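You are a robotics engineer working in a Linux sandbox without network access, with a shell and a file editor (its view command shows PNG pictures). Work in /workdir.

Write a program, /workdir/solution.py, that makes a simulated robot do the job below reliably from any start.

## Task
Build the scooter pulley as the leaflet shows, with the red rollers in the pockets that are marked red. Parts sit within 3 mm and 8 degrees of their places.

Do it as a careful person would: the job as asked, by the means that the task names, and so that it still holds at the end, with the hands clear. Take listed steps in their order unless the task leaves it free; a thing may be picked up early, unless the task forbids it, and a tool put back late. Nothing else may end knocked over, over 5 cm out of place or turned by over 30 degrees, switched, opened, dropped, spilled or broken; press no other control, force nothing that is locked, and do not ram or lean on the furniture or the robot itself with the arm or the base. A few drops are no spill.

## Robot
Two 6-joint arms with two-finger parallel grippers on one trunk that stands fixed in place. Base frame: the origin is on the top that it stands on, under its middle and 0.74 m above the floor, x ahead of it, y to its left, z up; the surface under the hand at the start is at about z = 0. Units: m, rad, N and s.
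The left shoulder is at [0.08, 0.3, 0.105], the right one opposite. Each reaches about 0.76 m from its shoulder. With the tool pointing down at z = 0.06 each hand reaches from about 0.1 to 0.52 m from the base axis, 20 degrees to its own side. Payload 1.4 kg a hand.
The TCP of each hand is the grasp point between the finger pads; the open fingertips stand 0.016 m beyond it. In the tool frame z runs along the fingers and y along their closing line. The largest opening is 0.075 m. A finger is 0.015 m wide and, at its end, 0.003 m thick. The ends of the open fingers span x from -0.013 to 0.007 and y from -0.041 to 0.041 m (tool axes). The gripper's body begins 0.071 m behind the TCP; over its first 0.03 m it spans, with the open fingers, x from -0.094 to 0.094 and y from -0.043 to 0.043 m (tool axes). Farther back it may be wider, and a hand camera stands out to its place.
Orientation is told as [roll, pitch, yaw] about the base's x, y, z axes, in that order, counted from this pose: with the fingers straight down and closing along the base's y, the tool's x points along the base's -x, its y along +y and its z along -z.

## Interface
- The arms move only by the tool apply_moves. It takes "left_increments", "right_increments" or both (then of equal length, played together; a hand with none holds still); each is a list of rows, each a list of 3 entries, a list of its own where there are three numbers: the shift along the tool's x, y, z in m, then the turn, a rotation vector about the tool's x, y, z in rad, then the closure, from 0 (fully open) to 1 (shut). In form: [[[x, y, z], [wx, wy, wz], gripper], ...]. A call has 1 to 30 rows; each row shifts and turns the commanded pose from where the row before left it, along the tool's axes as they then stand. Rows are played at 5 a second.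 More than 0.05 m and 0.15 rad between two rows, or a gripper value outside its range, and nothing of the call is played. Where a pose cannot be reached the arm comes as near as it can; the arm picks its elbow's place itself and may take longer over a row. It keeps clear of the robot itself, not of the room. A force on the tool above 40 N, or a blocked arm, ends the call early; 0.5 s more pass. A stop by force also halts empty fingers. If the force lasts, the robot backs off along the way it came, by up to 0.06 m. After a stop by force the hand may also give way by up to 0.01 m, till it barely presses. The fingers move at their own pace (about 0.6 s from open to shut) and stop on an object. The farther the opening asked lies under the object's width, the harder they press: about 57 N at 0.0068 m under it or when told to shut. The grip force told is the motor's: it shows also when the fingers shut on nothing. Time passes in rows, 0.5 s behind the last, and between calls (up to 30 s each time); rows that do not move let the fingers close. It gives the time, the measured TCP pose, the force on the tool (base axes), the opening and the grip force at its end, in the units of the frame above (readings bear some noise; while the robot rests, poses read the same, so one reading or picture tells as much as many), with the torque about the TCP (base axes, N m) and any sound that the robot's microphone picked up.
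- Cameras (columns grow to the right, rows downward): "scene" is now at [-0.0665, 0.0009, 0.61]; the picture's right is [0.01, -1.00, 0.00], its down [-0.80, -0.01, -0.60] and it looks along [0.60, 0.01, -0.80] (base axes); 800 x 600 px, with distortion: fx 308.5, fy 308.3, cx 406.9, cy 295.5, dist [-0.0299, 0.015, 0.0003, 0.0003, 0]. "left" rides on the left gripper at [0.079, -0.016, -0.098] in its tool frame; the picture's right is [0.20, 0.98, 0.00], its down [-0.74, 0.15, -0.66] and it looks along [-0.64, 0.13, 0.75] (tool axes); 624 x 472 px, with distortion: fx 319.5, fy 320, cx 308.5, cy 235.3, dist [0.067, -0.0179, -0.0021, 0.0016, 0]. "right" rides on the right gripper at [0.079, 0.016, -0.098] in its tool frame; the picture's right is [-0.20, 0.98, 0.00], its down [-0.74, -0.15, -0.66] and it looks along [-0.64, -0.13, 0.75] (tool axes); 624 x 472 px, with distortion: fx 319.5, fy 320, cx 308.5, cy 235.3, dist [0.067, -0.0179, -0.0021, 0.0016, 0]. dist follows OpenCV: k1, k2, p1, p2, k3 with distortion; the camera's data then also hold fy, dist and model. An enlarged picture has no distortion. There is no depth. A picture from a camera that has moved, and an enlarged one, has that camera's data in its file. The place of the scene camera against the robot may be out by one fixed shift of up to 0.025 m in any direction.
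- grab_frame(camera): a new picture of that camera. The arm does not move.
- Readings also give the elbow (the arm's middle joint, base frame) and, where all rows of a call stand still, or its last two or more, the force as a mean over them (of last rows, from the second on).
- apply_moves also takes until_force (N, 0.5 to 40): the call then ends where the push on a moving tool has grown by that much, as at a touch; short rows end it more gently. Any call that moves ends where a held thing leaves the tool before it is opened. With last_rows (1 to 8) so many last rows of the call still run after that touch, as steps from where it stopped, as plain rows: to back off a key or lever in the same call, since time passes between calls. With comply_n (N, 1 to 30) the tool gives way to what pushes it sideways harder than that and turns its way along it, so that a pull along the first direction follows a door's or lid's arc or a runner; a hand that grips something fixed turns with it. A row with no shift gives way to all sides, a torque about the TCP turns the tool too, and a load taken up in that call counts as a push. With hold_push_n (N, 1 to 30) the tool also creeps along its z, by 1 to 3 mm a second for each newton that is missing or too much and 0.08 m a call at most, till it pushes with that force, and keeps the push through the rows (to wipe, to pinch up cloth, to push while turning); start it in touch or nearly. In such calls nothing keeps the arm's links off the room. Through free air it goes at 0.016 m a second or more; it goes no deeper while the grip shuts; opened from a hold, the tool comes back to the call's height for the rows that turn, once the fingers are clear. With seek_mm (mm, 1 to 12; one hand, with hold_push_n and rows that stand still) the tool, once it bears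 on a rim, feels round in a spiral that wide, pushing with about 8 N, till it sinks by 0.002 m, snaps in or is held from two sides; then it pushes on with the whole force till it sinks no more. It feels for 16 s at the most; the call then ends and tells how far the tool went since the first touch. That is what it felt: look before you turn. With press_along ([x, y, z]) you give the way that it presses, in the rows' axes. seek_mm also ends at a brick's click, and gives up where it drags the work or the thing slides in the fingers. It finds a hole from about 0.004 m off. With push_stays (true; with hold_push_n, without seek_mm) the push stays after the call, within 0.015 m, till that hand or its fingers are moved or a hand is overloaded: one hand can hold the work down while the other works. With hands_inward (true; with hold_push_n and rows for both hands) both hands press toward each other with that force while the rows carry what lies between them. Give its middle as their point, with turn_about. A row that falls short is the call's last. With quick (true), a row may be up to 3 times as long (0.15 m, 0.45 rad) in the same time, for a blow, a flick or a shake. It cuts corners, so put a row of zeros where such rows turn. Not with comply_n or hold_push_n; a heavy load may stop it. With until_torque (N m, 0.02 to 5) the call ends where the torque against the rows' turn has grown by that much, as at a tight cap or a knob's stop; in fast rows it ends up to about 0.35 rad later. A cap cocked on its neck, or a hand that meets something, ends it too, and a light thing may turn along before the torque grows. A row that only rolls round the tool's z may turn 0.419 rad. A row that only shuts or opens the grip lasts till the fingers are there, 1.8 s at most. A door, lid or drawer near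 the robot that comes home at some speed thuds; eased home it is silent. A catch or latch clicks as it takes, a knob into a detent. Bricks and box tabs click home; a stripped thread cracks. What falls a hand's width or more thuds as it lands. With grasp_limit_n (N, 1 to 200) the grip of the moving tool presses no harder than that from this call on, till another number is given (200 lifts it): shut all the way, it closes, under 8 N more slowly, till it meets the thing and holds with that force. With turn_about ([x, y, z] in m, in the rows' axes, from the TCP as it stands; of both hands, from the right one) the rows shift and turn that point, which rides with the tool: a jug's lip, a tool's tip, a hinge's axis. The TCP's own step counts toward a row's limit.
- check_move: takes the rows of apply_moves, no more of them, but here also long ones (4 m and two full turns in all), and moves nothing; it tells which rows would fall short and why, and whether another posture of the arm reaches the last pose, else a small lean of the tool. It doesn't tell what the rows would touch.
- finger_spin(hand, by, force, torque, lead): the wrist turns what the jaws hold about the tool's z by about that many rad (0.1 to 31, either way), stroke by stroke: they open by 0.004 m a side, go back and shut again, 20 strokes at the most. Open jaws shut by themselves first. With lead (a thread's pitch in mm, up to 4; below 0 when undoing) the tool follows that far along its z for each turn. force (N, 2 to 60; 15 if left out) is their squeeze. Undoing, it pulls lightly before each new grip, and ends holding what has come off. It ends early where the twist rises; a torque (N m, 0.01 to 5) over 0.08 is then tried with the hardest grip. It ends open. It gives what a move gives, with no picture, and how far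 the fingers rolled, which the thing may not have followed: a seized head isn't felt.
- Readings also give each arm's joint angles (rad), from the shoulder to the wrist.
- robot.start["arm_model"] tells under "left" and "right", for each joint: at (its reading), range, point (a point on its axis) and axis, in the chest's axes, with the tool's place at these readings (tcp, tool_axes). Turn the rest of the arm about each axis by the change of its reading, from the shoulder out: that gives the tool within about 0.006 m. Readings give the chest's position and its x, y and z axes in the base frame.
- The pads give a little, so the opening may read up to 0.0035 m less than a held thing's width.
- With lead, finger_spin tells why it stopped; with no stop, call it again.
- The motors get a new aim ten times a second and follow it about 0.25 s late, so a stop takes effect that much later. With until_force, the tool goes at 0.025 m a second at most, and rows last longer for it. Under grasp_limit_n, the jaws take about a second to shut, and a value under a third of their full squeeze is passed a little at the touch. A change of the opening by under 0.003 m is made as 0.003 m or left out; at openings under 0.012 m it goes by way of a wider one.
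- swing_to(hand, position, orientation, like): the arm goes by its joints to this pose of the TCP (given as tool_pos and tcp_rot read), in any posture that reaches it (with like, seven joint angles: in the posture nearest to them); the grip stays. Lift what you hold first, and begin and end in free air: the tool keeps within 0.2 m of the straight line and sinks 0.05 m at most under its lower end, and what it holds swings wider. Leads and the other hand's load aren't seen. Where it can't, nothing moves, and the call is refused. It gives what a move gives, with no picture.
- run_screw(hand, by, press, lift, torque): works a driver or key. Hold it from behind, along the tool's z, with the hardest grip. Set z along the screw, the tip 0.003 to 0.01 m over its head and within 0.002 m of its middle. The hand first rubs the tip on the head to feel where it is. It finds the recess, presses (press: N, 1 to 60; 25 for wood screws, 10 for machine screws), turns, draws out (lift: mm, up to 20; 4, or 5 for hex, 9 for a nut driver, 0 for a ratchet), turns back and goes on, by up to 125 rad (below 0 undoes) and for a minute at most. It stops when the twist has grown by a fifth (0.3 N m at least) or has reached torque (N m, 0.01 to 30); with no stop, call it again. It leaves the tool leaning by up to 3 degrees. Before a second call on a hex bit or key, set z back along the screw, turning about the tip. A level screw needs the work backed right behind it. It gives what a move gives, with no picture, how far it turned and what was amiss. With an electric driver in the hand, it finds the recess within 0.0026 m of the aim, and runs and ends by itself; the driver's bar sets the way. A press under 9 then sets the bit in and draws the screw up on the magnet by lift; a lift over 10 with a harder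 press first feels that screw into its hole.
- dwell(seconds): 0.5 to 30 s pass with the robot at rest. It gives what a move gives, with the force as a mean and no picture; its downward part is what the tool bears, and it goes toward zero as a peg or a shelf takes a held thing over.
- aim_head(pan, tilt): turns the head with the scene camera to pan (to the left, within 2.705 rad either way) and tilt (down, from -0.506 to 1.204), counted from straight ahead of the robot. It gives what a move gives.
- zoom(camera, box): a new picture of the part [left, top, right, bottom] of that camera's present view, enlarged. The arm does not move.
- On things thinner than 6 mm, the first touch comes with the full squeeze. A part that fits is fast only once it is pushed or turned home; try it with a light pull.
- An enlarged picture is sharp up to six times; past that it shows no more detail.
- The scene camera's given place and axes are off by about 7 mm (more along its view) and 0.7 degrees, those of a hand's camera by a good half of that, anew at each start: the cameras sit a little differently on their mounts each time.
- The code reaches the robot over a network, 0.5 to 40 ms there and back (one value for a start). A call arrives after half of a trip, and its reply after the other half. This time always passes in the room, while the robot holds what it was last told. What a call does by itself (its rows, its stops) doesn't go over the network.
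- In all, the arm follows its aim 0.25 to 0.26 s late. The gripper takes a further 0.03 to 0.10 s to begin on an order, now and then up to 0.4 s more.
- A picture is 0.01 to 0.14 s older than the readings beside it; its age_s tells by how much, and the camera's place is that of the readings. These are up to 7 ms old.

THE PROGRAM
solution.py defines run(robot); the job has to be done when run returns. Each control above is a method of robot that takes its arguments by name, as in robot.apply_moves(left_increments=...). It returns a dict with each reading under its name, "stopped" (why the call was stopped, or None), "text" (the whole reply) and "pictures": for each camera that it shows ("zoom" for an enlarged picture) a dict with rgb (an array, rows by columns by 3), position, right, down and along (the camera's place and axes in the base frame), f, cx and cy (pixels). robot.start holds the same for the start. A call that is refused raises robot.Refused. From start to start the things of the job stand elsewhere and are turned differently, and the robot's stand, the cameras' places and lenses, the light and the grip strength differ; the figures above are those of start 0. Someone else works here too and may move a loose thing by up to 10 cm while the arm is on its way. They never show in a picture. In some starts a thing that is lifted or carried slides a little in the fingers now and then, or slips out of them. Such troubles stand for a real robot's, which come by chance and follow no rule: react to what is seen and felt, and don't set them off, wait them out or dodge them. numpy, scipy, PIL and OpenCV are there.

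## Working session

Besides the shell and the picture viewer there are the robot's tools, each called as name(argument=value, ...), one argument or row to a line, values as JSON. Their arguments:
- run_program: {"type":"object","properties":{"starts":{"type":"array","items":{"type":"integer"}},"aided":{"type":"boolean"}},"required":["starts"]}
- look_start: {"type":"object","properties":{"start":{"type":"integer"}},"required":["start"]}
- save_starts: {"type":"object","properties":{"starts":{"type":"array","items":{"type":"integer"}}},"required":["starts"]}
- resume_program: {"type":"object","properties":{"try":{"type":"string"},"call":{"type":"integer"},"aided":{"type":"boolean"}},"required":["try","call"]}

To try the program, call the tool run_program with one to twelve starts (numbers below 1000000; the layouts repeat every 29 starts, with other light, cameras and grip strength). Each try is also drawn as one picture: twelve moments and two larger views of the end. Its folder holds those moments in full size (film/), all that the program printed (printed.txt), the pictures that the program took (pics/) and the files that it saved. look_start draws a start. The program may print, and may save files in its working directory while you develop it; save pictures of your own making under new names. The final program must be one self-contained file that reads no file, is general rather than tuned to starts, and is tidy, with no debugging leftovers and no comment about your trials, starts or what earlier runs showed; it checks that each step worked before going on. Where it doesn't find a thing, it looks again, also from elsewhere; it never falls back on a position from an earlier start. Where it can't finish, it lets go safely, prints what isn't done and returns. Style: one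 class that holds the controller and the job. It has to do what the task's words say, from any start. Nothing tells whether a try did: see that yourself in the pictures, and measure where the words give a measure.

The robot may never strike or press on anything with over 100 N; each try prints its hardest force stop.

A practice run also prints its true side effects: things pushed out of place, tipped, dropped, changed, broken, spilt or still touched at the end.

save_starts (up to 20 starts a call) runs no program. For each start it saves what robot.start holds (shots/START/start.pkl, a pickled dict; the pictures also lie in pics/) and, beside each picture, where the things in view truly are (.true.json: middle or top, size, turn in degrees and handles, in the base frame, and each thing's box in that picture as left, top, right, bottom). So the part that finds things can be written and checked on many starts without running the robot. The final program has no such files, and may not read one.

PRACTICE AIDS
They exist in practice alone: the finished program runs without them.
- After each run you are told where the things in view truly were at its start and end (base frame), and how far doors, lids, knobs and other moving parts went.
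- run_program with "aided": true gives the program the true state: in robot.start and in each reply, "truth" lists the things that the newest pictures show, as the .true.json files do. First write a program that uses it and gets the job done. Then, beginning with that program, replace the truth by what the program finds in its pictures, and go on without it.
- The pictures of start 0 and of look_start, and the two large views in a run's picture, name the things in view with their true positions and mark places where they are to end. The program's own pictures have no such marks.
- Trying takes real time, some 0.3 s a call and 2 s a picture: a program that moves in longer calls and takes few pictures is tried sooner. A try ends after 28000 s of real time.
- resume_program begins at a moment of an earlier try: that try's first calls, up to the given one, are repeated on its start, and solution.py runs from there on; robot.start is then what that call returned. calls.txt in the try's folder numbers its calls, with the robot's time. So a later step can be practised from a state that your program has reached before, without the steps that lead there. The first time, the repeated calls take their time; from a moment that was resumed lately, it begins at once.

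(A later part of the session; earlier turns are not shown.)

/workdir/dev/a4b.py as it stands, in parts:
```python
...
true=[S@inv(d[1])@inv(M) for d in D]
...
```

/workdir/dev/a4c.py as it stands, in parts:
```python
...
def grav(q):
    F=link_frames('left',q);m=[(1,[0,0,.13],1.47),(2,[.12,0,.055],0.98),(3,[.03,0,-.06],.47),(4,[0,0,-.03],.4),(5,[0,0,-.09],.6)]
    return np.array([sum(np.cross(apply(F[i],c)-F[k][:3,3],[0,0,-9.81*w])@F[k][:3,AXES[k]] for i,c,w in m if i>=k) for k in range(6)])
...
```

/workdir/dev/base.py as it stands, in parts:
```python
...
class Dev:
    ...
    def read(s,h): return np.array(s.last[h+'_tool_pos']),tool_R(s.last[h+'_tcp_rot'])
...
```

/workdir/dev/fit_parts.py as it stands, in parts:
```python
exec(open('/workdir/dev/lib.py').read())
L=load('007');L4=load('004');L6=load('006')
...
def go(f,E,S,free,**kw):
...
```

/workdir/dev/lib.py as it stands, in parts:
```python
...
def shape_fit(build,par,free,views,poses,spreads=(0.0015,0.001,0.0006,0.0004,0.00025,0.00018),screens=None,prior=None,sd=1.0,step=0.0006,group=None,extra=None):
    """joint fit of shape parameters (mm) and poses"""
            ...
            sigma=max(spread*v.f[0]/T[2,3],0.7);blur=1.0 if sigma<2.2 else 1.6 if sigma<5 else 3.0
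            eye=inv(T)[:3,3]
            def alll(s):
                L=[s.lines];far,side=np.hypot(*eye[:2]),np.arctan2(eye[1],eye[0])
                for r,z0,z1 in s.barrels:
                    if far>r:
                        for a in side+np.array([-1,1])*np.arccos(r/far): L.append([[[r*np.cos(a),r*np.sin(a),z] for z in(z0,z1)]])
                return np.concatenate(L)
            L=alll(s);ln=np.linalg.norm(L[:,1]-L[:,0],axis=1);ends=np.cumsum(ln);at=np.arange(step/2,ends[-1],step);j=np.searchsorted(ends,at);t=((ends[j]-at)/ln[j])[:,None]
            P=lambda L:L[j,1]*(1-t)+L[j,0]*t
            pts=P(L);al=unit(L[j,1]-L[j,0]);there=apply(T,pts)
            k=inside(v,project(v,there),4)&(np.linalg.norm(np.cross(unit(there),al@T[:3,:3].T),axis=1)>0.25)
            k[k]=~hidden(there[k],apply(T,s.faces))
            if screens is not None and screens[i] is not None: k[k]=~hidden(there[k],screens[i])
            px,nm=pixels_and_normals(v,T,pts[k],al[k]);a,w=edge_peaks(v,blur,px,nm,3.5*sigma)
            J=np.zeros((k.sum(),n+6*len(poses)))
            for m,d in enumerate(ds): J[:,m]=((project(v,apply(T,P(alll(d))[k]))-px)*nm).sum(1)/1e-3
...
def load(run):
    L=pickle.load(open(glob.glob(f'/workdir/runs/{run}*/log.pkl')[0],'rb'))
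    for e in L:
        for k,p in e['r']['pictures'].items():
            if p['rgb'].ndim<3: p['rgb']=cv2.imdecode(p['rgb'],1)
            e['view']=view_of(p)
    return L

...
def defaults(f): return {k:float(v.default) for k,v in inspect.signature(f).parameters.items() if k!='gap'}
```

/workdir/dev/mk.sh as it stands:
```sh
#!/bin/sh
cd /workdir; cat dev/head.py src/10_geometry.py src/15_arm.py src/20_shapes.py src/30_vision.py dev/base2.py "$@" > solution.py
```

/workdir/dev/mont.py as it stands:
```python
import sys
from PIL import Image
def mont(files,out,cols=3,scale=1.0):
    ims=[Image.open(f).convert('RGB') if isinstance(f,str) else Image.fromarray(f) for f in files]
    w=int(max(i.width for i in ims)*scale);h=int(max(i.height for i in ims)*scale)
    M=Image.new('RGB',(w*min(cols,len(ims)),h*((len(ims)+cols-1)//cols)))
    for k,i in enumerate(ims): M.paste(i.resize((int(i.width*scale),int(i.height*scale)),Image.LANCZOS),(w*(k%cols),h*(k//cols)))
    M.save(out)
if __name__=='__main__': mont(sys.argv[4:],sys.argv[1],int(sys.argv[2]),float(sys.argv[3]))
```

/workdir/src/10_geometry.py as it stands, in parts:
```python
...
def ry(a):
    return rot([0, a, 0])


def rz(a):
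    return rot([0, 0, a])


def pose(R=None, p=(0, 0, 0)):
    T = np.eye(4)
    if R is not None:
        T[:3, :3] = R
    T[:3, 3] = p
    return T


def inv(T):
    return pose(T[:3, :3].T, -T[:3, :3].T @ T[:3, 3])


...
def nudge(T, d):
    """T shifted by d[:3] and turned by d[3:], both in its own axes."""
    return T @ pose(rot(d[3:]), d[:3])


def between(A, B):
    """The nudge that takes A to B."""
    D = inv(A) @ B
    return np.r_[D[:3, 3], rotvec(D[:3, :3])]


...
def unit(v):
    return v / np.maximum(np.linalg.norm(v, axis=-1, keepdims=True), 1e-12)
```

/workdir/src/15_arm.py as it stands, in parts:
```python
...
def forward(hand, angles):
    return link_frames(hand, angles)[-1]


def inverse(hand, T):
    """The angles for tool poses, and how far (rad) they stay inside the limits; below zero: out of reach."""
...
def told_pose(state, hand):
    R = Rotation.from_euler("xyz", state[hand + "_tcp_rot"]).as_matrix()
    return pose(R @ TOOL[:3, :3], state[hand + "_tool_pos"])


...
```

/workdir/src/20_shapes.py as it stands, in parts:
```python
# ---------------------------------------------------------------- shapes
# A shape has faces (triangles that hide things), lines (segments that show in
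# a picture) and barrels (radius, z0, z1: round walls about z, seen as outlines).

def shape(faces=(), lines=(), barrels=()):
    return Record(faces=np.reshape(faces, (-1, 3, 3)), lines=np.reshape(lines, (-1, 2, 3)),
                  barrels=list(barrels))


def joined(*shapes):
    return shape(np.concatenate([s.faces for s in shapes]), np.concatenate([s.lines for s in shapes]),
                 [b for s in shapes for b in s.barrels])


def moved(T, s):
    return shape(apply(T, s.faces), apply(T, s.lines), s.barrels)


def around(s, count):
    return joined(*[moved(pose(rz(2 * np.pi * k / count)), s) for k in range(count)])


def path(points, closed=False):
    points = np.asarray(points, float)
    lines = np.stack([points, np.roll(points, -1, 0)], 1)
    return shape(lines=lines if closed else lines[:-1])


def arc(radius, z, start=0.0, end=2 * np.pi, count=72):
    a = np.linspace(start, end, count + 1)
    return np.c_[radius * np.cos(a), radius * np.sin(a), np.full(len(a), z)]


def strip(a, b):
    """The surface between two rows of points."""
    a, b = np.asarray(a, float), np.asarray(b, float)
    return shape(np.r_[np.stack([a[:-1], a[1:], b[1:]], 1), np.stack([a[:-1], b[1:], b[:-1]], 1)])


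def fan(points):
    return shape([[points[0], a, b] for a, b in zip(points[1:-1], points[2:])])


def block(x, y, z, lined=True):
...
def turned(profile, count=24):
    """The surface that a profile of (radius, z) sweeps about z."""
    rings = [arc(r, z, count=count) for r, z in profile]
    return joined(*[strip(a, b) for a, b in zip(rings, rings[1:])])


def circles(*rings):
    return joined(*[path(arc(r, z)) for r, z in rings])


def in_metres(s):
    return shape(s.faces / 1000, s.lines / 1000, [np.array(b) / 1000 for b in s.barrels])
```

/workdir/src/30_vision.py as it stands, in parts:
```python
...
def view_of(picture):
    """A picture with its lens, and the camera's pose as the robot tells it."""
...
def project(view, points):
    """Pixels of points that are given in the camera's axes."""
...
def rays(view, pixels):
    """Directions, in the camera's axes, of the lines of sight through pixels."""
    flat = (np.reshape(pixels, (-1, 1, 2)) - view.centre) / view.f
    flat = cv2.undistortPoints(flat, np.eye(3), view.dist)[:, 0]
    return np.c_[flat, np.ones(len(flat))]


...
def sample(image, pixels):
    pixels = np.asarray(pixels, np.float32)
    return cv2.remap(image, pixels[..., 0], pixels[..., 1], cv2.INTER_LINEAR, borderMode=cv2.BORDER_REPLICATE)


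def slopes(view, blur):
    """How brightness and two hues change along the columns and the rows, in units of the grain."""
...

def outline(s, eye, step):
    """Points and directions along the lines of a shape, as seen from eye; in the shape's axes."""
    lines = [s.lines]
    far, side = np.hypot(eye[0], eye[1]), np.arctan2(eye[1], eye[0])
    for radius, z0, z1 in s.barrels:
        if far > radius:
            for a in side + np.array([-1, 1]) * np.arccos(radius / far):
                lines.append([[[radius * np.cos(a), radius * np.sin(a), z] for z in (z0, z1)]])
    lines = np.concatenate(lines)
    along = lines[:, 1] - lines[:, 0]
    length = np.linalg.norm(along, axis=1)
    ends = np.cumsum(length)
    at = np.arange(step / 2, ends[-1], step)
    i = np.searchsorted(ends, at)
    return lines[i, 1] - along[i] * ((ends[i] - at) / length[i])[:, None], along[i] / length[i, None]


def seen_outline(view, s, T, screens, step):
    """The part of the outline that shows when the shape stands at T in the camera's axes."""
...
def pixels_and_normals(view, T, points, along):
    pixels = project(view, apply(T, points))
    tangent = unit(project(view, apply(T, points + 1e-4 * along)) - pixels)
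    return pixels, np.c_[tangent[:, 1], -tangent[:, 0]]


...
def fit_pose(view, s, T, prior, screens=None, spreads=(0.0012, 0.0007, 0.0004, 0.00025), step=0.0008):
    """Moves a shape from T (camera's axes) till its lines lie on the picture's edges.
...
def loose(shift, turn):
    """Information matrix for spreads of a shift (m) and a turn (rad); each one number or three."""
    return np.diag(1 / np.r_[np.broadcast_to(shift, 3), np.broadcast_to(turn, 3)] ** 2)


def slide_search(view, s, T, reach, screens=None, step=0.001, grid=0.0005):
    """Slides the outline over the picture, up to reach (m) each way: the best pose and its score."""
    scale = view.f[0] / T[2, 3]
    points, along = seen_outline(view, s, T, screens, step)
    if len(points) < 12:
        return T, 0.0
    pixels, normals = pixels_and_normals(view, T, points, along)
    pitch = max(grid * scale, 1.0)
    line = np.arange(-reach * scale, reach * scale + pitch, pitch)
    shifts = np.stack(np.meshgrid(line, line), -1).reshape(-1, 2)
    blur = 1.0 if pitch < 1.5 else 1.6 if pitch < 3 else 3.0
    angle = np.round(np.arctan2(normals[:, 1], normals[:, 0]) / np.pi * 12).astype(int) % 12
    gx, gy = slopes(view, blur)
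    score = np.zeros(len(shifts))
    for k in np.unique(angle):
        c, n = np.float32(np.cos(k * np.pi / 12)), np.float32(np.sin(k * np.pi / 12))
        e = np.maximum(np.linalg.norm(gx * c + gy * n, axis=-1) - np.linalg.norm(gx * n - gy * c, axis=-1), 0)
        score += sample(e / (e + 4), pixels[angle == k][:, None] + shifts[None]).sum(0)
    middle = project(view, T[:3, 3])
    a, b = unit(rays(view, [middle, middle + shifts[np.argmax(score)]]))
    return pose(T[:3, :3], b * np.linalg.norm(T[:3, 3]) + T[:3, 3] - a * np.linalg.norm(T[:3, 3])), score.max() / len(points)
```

View /workdir/pics/m1.png

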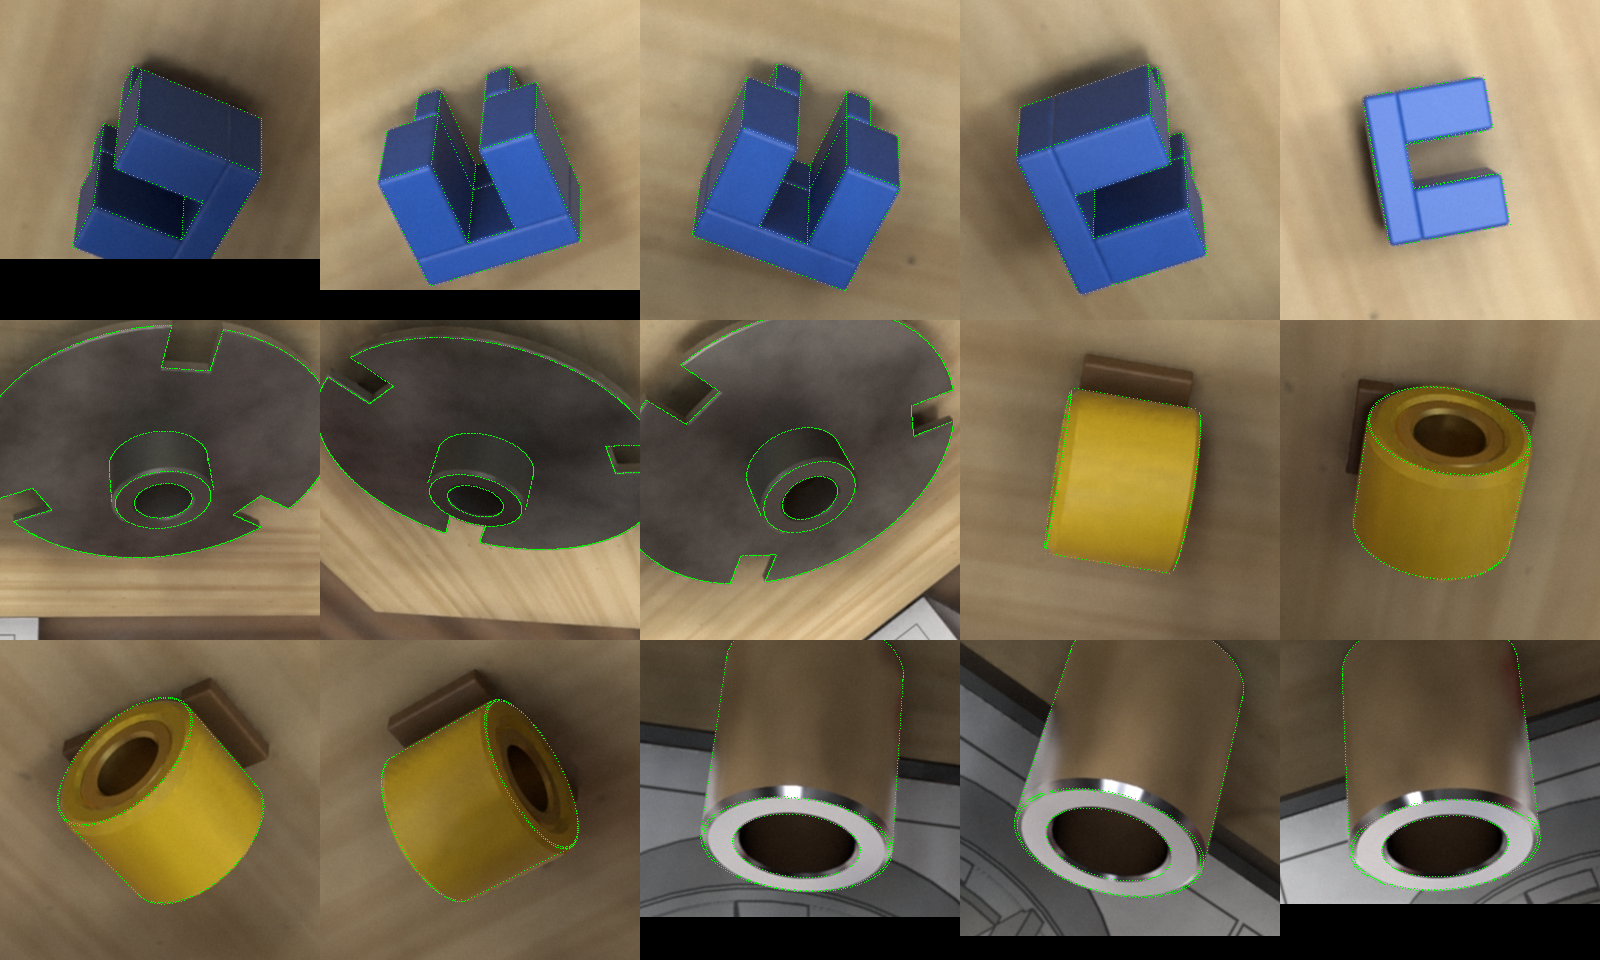

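View /workdir/pics/m2.png

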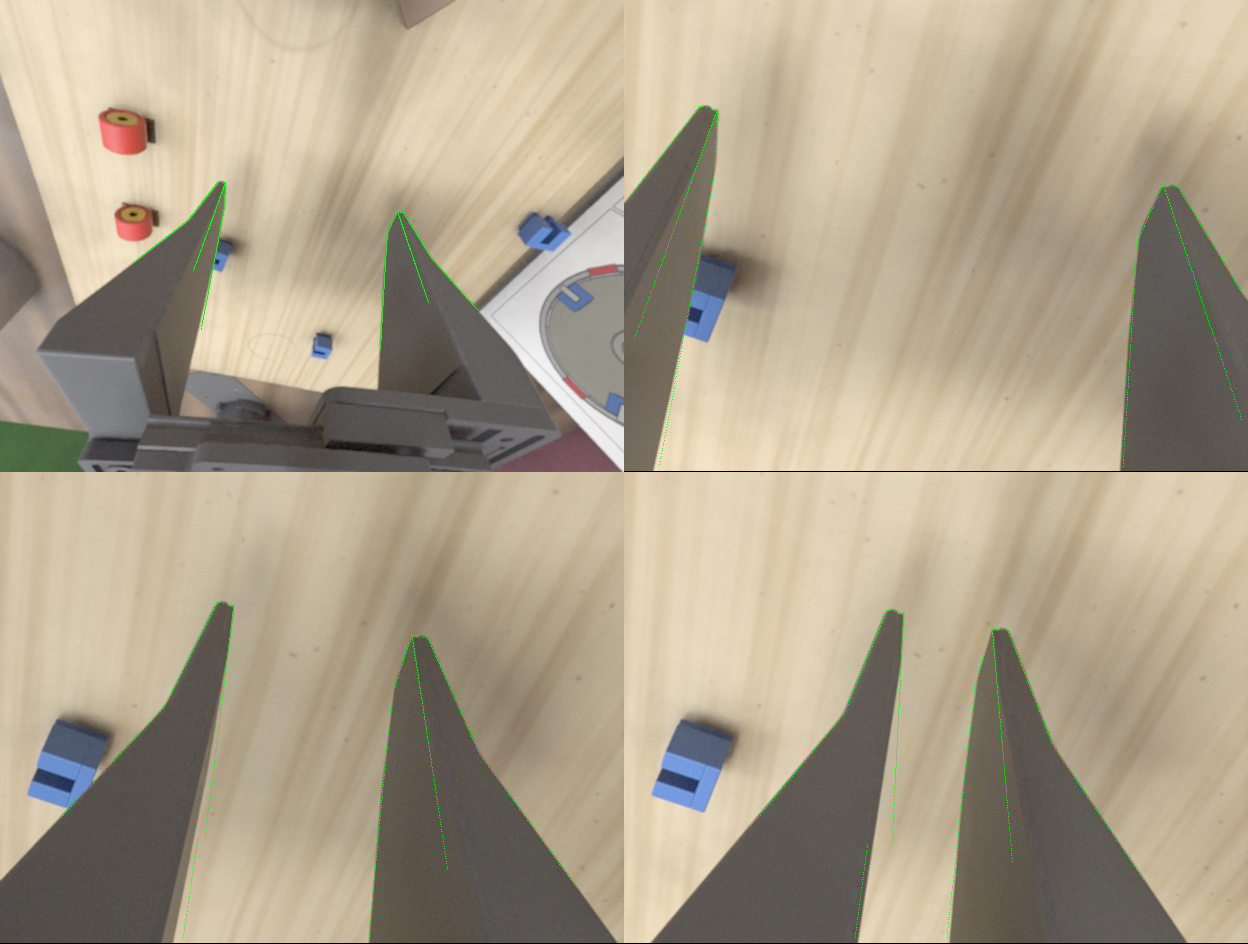

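```bash
cd /workdir
python - <<'EOF'
s=open('src/20_shapes.py').read()
s=s.replace("""# A shape has faces (triangles that hide things), lines (segments that show in
# a picture) and barrels (radius, z0, z1: round walls about z, seen as outlines).
""","""# A shape has faces (triangles that hide things), lines (segments that show in a picture)
# and barrels (rising profiles of radius and z, of which only the silhouette shows).
""")
open('src/20_shapes.py','w').write(s)
s=open('src/30_vision.py').read()
a=s.index("def outline(");b=s.index("    along = lines[:, 1] - lines[:, 0]")
s=s[:a]+'''def silhouette(profile, eye):
    """The lines along which a round body turns away from the eye."""
    far, side = max(np.hypot(eye[0], eye[1]), 1e-6), np.arctan2(eye[1], eye[0])
    (r, z), (dr, dz) = profile[:-1].T, np.diff(profile, axis=0).T
    half = np.arccos(np.clip((dz * r + dr * (eye[2] - z)) / (np.maximum(dz, 1e-9) * far), -1, 1))
    lines = []
    for a in (side + half, side - half):
        for k in range(len(half)):
            if 0 < half[k] < np.pi:
                lines.append([[[q * np.cos(a[k]), q * np.sin(a[k]), h] for q, h in profile[k:k + 2]]])
            if k and half[k] != half[k - 1]:
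                lines.append(path(arc(r[k], z[k], a[k - 1], a[k], 24)).lines)
    return lines


def outline(s, eye, step):
    """Points and directions along the lines of a shape, as seen from eye; in the shape's axes."""
    lines = np.concatenate([s.lines] + [line for profile in s.barrels for line in silhouette(profile, eye)])
'''+s[b:]
a=s.index("def slide_search(")
s=s[:a]+'''def edge_maps(view, blur):
    """For twelve directions of the normal, how edge-like each pixel is, from 0 to 1."""
    if ("maps", blur) not in view.slopes:
        gx, gy = slopes(view, blur)
        xx, xy, yy = (gx * gx).sum(-1), (gx * gy).sum(-1), (gy * gy).sum(-1)
        turns = np.arange(12) * np.pi / 12
        across = [np.sqrt(np.abs(c * c * xx + 2 * c * s * xy + s * s * yy))
                  for c, s in zip(np.cos(turns).tolist(), np.sin(turns).tolist())]
        edges = [np.maximum(across[k] - across[k - 6], 0) for k in range(12)]
        view.slopes["maps", blur] = [np.pad((e / (e + 4))[1:-1, 1:-1], 1) for e in edges]
    return view.slopes["maps", blur]


def edge_score(view, pitch, pixels, normals):
    """Mean edge-likeness of an outline (rows) in each of many placings (columns) that lie pitch pixels apart."""
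    maps = edge_maps(view, 1.0 if pitch < 1.5 else 1.6 if pitch < 3 else 3.0)
    turn = np.round(np.arctan2(normals[:, 1], normals[:, 0]) / np.pi * 12).astype(int) % 12
    return sum(sample(maps[k], pixels[turn == k]).sum(0) for k in np.unique(turn)) / len(pixels)


def slide_search(view, s, T, reach, screens=None, step=0.001, grid=0.0005):
    """Slides the outline over the picture, up to reach (m) each way: the best pose and its score."""
    points, along = seen_outline(view, s, T, screens, step)
    if len(points) < 12:
        return T, 0.0
    scale = view.f[0] / T[2, 3]
    pixels, normals = pixels_and_normals(view, T, points, along)
    pitch = max(grid * scale, 1.0)
    line = np.arange(-reach * scale, reach * scale + pitch, pitch)
    shifts = np.stack(np.meshgrid(line, line), -1).reshape(-1, 2)
    score = edge_score(view, pitch, pixels[:, None] + shifts[None], normals)
    sight = unit(rays(view, project(view, T[:3, 3]) + shifts[np.argmax(score)])[0])
    return pose(T[:3, :3], sight * np.linalg.norm(T[:3, 3])), float(score.max())


'''
open('src/30_vision.py','w').write(s)
s=open('dev/lib.py').read()
a=s.index("                L=[s.lines];far");b=s.index("            L=alll(s)")
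s=s[:a]+"                return np.concatenate([s.lines] + [line for profile in s.barrels for line in silhouette(profile, eye)])\n"+s[b:]
open('dev/lib.py','w').write(s)
EOF
cat > dev/fit2.py <<'EOF'
exec(open('/workdir/dev/lib.py').read())
from scipy.optimize import least_squares
L=load('007');L6=load('006')
def sheave(ro=52,rc=51.85,ri=47.67,zr=23.8,zw=22.1,hw=7.67,ho=16.1,hc=15.2,hi=12.4,zh=26.9,p0=38,p1=49.8,pt=1.78,pz=43,m0=47.08,m1=52.04,mw=6.88,mz=24.5,kr=28.97,kz=10.6,rw=47.5):
    a=np.arcsin(hw/rw); x=np.sqrt(rw**2-hw**2); apex=np.array([hw/np.tan(np.pi/6),hw,zw])
    wedge=np.array([[x,hw,zw],apex,rz(np.pi/3)@[x,-hw,zw]])
    sector=joined(path(wedge),strip(wedge,wedge*[1,1,0]+[0,0,4]),fan(np.r_[[apex],arc(ri,zw,a,np.pi/3-a,4)]),path([[kr,-hw,kz],[kr,hw,kz]]))
    post=moved(pose(rz(np.pi/6)),block((p0,p1),(-pt,pt),(zw,pz)))
    mark=path([[m0,-mw,mz],[m1,-mw,mz],[m1,mw,mz],[m0,mw,mz]],True)
    g=np.arcsin((mw+1)/ri)
    rim=joined(path(arc(rc,zr,g,2*np.pi/3-g,24)),path(arc(ri,zr,g,2*np.pi/3-g,24)))
    body=joined(turned([(rc,4),(rc,zr),(ri,zr),(ri,zw)]),turned([(ho,4),(ho,zh-.9),(hc,zh),(hi,zh),(hi,4)],16),circles((hc,zh),(hi,zh)))
    return in_metres(joined(around(sector,6),around(joined(post,mark,rim),3),body))
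def roller(R=9,l=7,c=1):
    p=[(0,-l),(R-c,-l),(R,c-l),(R,l-c),(R-c,l),(0,l)]
    return in_metres(joined(turned(p,20),shape(barrels=[p])))
def boss(R=12,h=28,rc=11.2,c=0.8,ri=7.9):
    p=[(0,0),(R-c,0),(R,c),(R,h-c)]
    return in_metres(joined(turned(p[1:]+[(rc,h),(ri,h),(ri,0)],20),circles((rc,h),(ri,h)),shape(barrels=[p])))
def fingers(gap=75,xf=2,zt=16,xb=-10.5,zb=15.5,xc=-41,zc=-26,xd=1.5,t0=2.7,zk=-10.8,t1=7.6,t2=16.9,zd=-33,ia=0,ib=0,ic=1,id=1.5):
    out=[]
    for sg in(1,-1):
        P=lambda x,t,z:np.array([x,sg*(gap/2+t),z]);xk=xf+(xd-xf)*(zt-zk)/(zt-zd)
        A,B,C,D=P(xf,ia,zt),P(xb,ib,zb),P(xc,ic,zc),P(xd,id,zd);A2,K2,D2=P(xf,t0,zt),P(xk,t1,zk),P(xd,t2,zd)
        out+=[path([D,A,B,C]),path([A,A2,K2,D2]),fan([D,A,B,C]),fan([D,A,A2,K2,D2]),fan([C,B,A2,K2,D2])]
    return in_metres(joined(*out))
exec('def go'+open('dev/fit_parts.py').read().split('def go')[1].split("if __name__")[0])
o=go(roller,[e for e in L if e['tag']=='roller'],pose(rz(np.radians(-130))@ry(np.pi/2),[.4,.267,.024]),['l','c'])[:2]
o+=go(boss,[e for e in L if e['tag']=='boss'],pose(None,[.476,.033,.015]),['rc','ri','c'],sd=.2)
D=[d for d in pickle.load(open('dev/a4.pkl','rb')) if d[0]=='cal'];E=[e for e in L6 if e['tag']=='cal']
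P0=[pose(d[1][:3,:3],d[1][:3,3]*1.011) for d in D]
par,poses=shape_fit(sheave,defaults(sheave),[k for k in defaults(sheave) if k not in('ro','p0','pz','rw','ho')],[e['view'] for e in E],P0,spreads=(.0005,.0003,.0002,.00015),step=.001)
S=pose(rz(np.radians(-130)),[0.336,0.086,0.015]);M=inv(told_pose(D[0][4],'left'))@D[0][3]
exec('def grav'+open('dev/a4c.py').read().split('def grav')[1].split('for name')[0])
QQ=np.array([inverse('left',told_pose(d[4],'left'))[0] for d in D]);G=np.array([grav(q) for q in QQ])
def res(x):
    res.r=np.array([between(forward('left',q),nudge(S,x[18:24])@inv(pose(T[:3,:3],T[:3,3]*(1+x[24])))@inv(nudge(M,x[12:18]))) for q,T in zip(QQ+x[:6]+G*x[6:12],poses)])
    return np.r_[(res.r/([.0005]*3+[.002]*3)).ravel(),x[:6]/.04,x[6:12]/.05,x[12:15]/.004,x[15:18]/.008,x[18:21]/.005,x[21:23]/.003,x[23]/.006,x[24]/.05]
r=least_squares(res,np.zeros(25));x=r.x;res(x);print((res.r.std(0)*1e3).round(2),(x[:24]*1e3).reshape(4,6).round(1),'scale',x[24],np.sqrt(np.linalg.inv(r.jac.T@r.jac)[24,24]))
E=[e for e in L6 if e['tag'] in('finger','fingerw')]
views=[e['view'] for e in E];T0=inv(M);T,sc=slide_search(views[1],fingers(),T0,0.008)
par,poses=shape_fit(fingers,defaults(fingers),['xb','xc','t0','zk','t1','t2','ia','ib','ic','id','xd'],views,[T],group=[0]*10,extra=[dict(gap=e['state']['left_finger_gap']*1e3) for e in E],prior=loose(.005,.005),sd=2,spreads=(.001,.0006,.0004,.0002))
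print('finger',between(T0,poses[0])*1e3,'armcal',between(T0,inv(nudge(M,x[12:18])))*1e3)
mont(o,'pics/m1.png',5)
# leaflet and board
def leaflet(w=210,y0=-96.5,z0=0,y1=30,z1=265): return in_metres(path([[-w,y0,z0],[w,y0,z0],[w,y1,z1],[-w,y1,z1]],True))
views=[];poses=[]
for s in(0,1,2,7,8,11,13,16):
    st=pickle.load(open(f'shots/{s}/start.pkl','rb'));v=view_of(st['pictures']['scene']);TT={t['name']:t for t in json.load(open(f'shots/{s}/pics/000_scene.true.json'))['things']}
    W=lambda n,z:pose(rz(np.radians(TT[n]['yaw'])),TT[n]['centre'][:2]+[z])
    B=in_metres(path([[-360,-140,0],[360,-140,0],[360,140,0],[-360,140,0]],True))
    T,_=slide_search(v,B,inv(v.told)@W('pulley board',.015),.04,step=.005);T=fit_pose(v,B,T,loose(.02,.02),spreads=(.008,.004,.002),step=.005).T
    C=W('pulley board',.015)@inv(T);Lf=inv(C)@W('leaflet',0)
    sc=[slide_search(v,leaflet(y1=y),Lf,.005,step=.005)[1] for y in range(-20,100,4)]
    print(s,((C[:3,3]-v.told[:3,3])*1e3).round(0),'y1',range(-20,100,4)[np.argmax(sc)],round(max(sc),2))
EOF
time python dev/fit2.py
```

```text
l=6.93(0.12), c=0.71(0.14) share 0.874 rms px 0.5
[[7.4, 1.1, -1.5], [1.9, 6.5, -1.6], [6.4, 4.1, -0.2], [6.0, -3.6, -1.2]]
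rc=11.04(0.03), ri=7.76(0.03), c=0.42(0.07) share 0.791 rms px 0.43
[[6.0, -6.6, 5.2], [6.1, -2.1, 4.2], [5.6, -9.2, 6.2]]
rc=51.80(0.02), ri=47.63(0.02), zr=23.74(0.02), zw=22.09(0.02), hw=7.62(0.01), hc=15.44(0.01), hi=12.37(0.01), zh=27.16(0.03), p1=49.65(0.02), pt=1.83(0.01), m0=46.98(0.02), m1=52.00(0.02), mw=6.87(0.02), mz=24.41(0.03), kr=28.95(0.02), kz=10.48(0.04) share 0.704 rms px 0.52
[0.38 0.38 0.23 1.61 1.59 2.61] [[  5.7  -5.8  -1.2  31.8 -33.6 -20.2]
 [ -0.    0.5   0.3   6.6   4.4  -0. ]
 [ -1.6  -3.6  -3.7  -7.2  -3.9  -1. ]
 [  7.7  -5.1   2.7   2.6  -8.2   3.6]] scale 0.001728249514282262 0.003619071674177204
xb=-11.17(0.32), xc=-46.67(0.64), t0=2.84(0.06), zk=-11.17(0.35), t1=7.57(0.08), t2=16.43(0.16), ia=-0.21(0.04), ib=0.05(0.06), ic=1.55(0.07), id=1.77(0.06), xd=2.19(0.31) share 0.631 rms px 0.7
finger [-0.1362  2.895   0.4046 -3.9549  1.0155 -2.3009] armcal [-3.9221  2.9408  1.0263 -2.052   7.7741 -1.8193]
0 [-23.  19.  -1.] y1 52 0.78
1 [9. 9. 2.] y1 68 0.32
2 [-6. 13.  7.] y1 52 0.8
7 [16.  4.  1.] y1 52 0.84
8 [ 3. 10. 11.] y1 52 0.78
11 [  7. -20.   0.] y1 52 0.77
13 [-15.   4.   1.] y1 52 0.82
16 [  7. -11. -12.] y1 56 0.84<string>:9: RuntimeWarning: Mean of empty slice.
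numpy/_core/_methods.py:136: RuntimeWarning: invalid value encountered in divide
  ret = um.true_divide(
<string>:9: RuntimeWarning: invalid value encountered in cast

real	0m8.423s
user	0m12.588s
sys	0m1.026s
```

```bash
cd /workdir && ls -la . src dev runs shots 2>/dev/null | head -150
```

```text
.:
total 56
drwxr-xr-x  8 agent agent  4096 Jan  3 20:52 .
drwxr-xr-x 22 root  root   4096 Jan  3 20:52 ..
drwxr-xr-x  2 agent agent  4096 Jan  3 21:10 dev
drwxr-xr-x  2 agent agent  4096 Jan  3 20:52 pics
drwxr-xr-x  8 agent agent  4096 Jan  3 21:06 runs
drwxr-xr-x 22 agent agent  4096 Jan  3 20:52 shots
-rw-r--r--  1 agent agent 20267 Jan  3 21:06 solution.py
drwxr-xr-x  2 agent agent  4096 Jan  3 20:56 src
drwxr-xr-x  3 agent agent  4096 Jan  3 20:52 start0

dev:
total 8848
drwxr-xr-x 2 agent agent    4096 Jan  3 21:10 .
drwxr-xr-x 8 agent agent    4096 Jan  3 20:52 ..
-rw-r--r-- 1 agent agent  127211 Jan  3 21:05 a4.pkl
-rw-r--r-- 1 agent agent    1097 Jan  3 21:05 a4.py
-rw-r--r-- 1 agent agent     762 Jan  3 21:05 a4b.py
-rw-r--r-- 1 agent agent    1694 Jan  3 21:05 a4c.py
-rw-r--r-- 1 agent agent     808 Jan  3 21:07 a5.py
-rw-r--r-- 1 agent agent    2507 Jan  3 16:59 base.py
-rw-r--r-- 1 agent agent    2327 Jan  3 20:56 base2.py
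-rw-r--r-- 1 agent agent    1100 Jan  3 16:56 e1.py
-rw-r--r-- 1 agent agent    2183 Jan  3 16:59 e2.py
-rw-r--r-- 1 agent agent    1360 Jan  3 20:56 e3.py
-rw-r--r-- 1 agent agent    1915 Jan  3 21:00 e4.py
-rw-r--r-- 1 agent agent    1887 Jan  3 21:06 e5.py
-rw-r--r-- 1 agent agent    4730 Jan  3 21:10 fit2.py
-rw-r--r-- 1 agent agent    4145 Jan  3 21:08 fit_parts.py
-rw-r--r-- 1 agent agent    1840 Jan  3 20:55 fit_sheave.py
-rw-r--r-- 1 agent agent     716 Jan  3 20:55 fit_sheave2.py
-rw-r--r-- 1 agent agent     221 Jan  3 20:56 head.py
-rw-r--r-- 1 agent agent    4169 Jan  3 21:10 lib.py
-rwxr-xr-x 1 agent agent     138 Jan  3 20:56 mk.sh
-rw-r--r-- 1 agent agent     565 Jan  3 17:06 mont.py
-rw-r--r-- 1 agent agent    1907 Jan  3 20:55 sheave_par.pkl
-rw-r--r-- 1 agent agent 8823433 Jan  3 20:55 sheave_views.pkl

runs:
total 32
drwxr-xr-x 8 agent agent 4096 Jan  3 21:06 .
drwxr-xr-x 8 agent agent 4096 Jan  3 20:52 ..
drwxr-xr-x 3 agent agent 4096 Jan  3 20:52 002_start0
drwxr-xr-x 3 agent agent 4096 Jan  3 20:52 003_start0
drwxr-xr-x 2 agent agent 4096 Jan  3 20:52 004_start0
drwxr-xr-x 4 agent agent 4096 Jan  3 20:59 005_start0
drwxr-xr-x 4 agent agent 4096 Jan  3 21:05 006_start0
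drwxr-xr-x 4 agent agent 4096 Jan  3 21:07 007_start0

shots:
total 88
drwxr-xr-x 22 agent agent 4096 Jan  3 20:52 .
drwxr-xr-x  8 agent agent 4096 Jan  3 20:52 ..
drwxr-xr-x  3 agent agent 4096 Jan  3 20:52 0
drwxr-xr-x  3 agent agent 4096 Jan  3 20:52 1
drwxr-xr-x  3 agent agent 4096 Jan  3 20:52 10
drwxr-xr-x  3 agent agent 4096 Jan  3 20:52 11
drwxr-xr-x  3 agent agent 4096 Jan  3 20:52 12
drwxr-xr-x  3 agent agent 4096 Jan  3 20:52 13
drwxr-xr-x  3 agent agent 4096 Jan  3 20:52 14
drwxr-xr-x  3 agent agent 4096 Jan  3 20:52 15
drwxr-xr-x  3 agent agent 4096 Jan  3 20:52 16
drwxr-xr-x  3 agent agent 4096 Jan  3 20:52 17
drwxr-xr-x  3 agent agent 4096 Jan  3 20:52 18
drwxr-xr-x  3 agent agent 4096 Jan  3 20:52 19
drwxr-xr-x  3 agent agent 4096 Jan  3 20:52 2
drwxr-xr-x  3 agent agent 4096 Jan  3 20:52 3
drwxr-xr-x  3 agent agent 4096 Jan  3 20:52 4
drwxr-xr-x  3 agent agent 4096 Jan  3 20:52 5
drwxr-xr-x  3 agent agent 4096 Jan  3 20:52 6
drwxr-xr-x  3 agent agent 4096 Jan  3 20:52 7
drwxr-xr-x  3 agent agent 4096 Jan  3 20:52 8
drwxr-xr-x  3 agent agent 4096 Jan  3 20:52 9

src:
total 32
drwxr-xr-x 2 agent agent  4096 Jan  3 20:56 .
drwxr-xr-x 8 agent agent  4096 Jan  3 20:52 ..
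-rw-r--r-- 1 agent agent  1235 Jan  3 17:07 10_geometry.py
-rw-r--r-- 1 agent agent  3110 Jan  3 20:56 15_arm.py
-rw-r--r-- 1 agent agent  2308 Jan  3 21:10 20_shapes.py
-rw-r--r-- 1 agent agent 10241 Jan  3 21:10 30_vision.py
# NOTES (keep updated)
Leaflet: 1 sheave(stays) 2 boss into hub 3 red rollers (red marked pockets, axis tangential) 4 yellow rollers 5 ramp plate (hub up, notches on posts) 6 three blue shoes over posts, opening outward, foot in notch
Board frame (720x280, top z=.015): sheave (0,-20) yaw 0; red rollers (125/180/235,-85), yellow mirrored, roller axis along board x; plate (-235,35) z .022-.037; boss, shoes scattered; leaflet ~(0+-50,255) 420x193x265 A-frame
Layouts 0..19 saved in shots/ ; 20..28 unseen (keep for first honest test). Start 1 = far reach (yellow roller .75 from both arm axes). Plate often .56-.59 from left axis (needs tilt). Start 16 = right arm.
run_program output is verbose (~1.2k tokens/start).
Dev layout: src/NN_*.py are pieces concatenated into solution.py; dev/lib.py (draw, shape_fit), dev/base.py (Dev class for experiments), dev/mont.py (montage)
Arm (canonical a1..a6): axis at (.06,+-.3), shoulder +.02, z=.105; upper (0,0,.264); fore (.245,0,.06); W=j5+(0,0,-.074); TCP=W+(-.044,0,-.1663). q_read=[s*a1,a2,0,a3+pi/2,a4+pi/2,pi/2+-a5,+-a6]; a4<=-.035 limits vertical reach (r<=.505 at z=.03, .435 at z=.12)
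A row out of reach ENDS the call (key 'left hand out of reach, ...' in reply, stopped=None) and rebases the command. Stiction ~+-2mm (up to 9mm z at far reach). joint readings/tcp_rot rounded to 0.1deg; apply_moves gives no pictures.
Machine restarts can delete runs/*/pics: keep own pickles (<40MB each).
```

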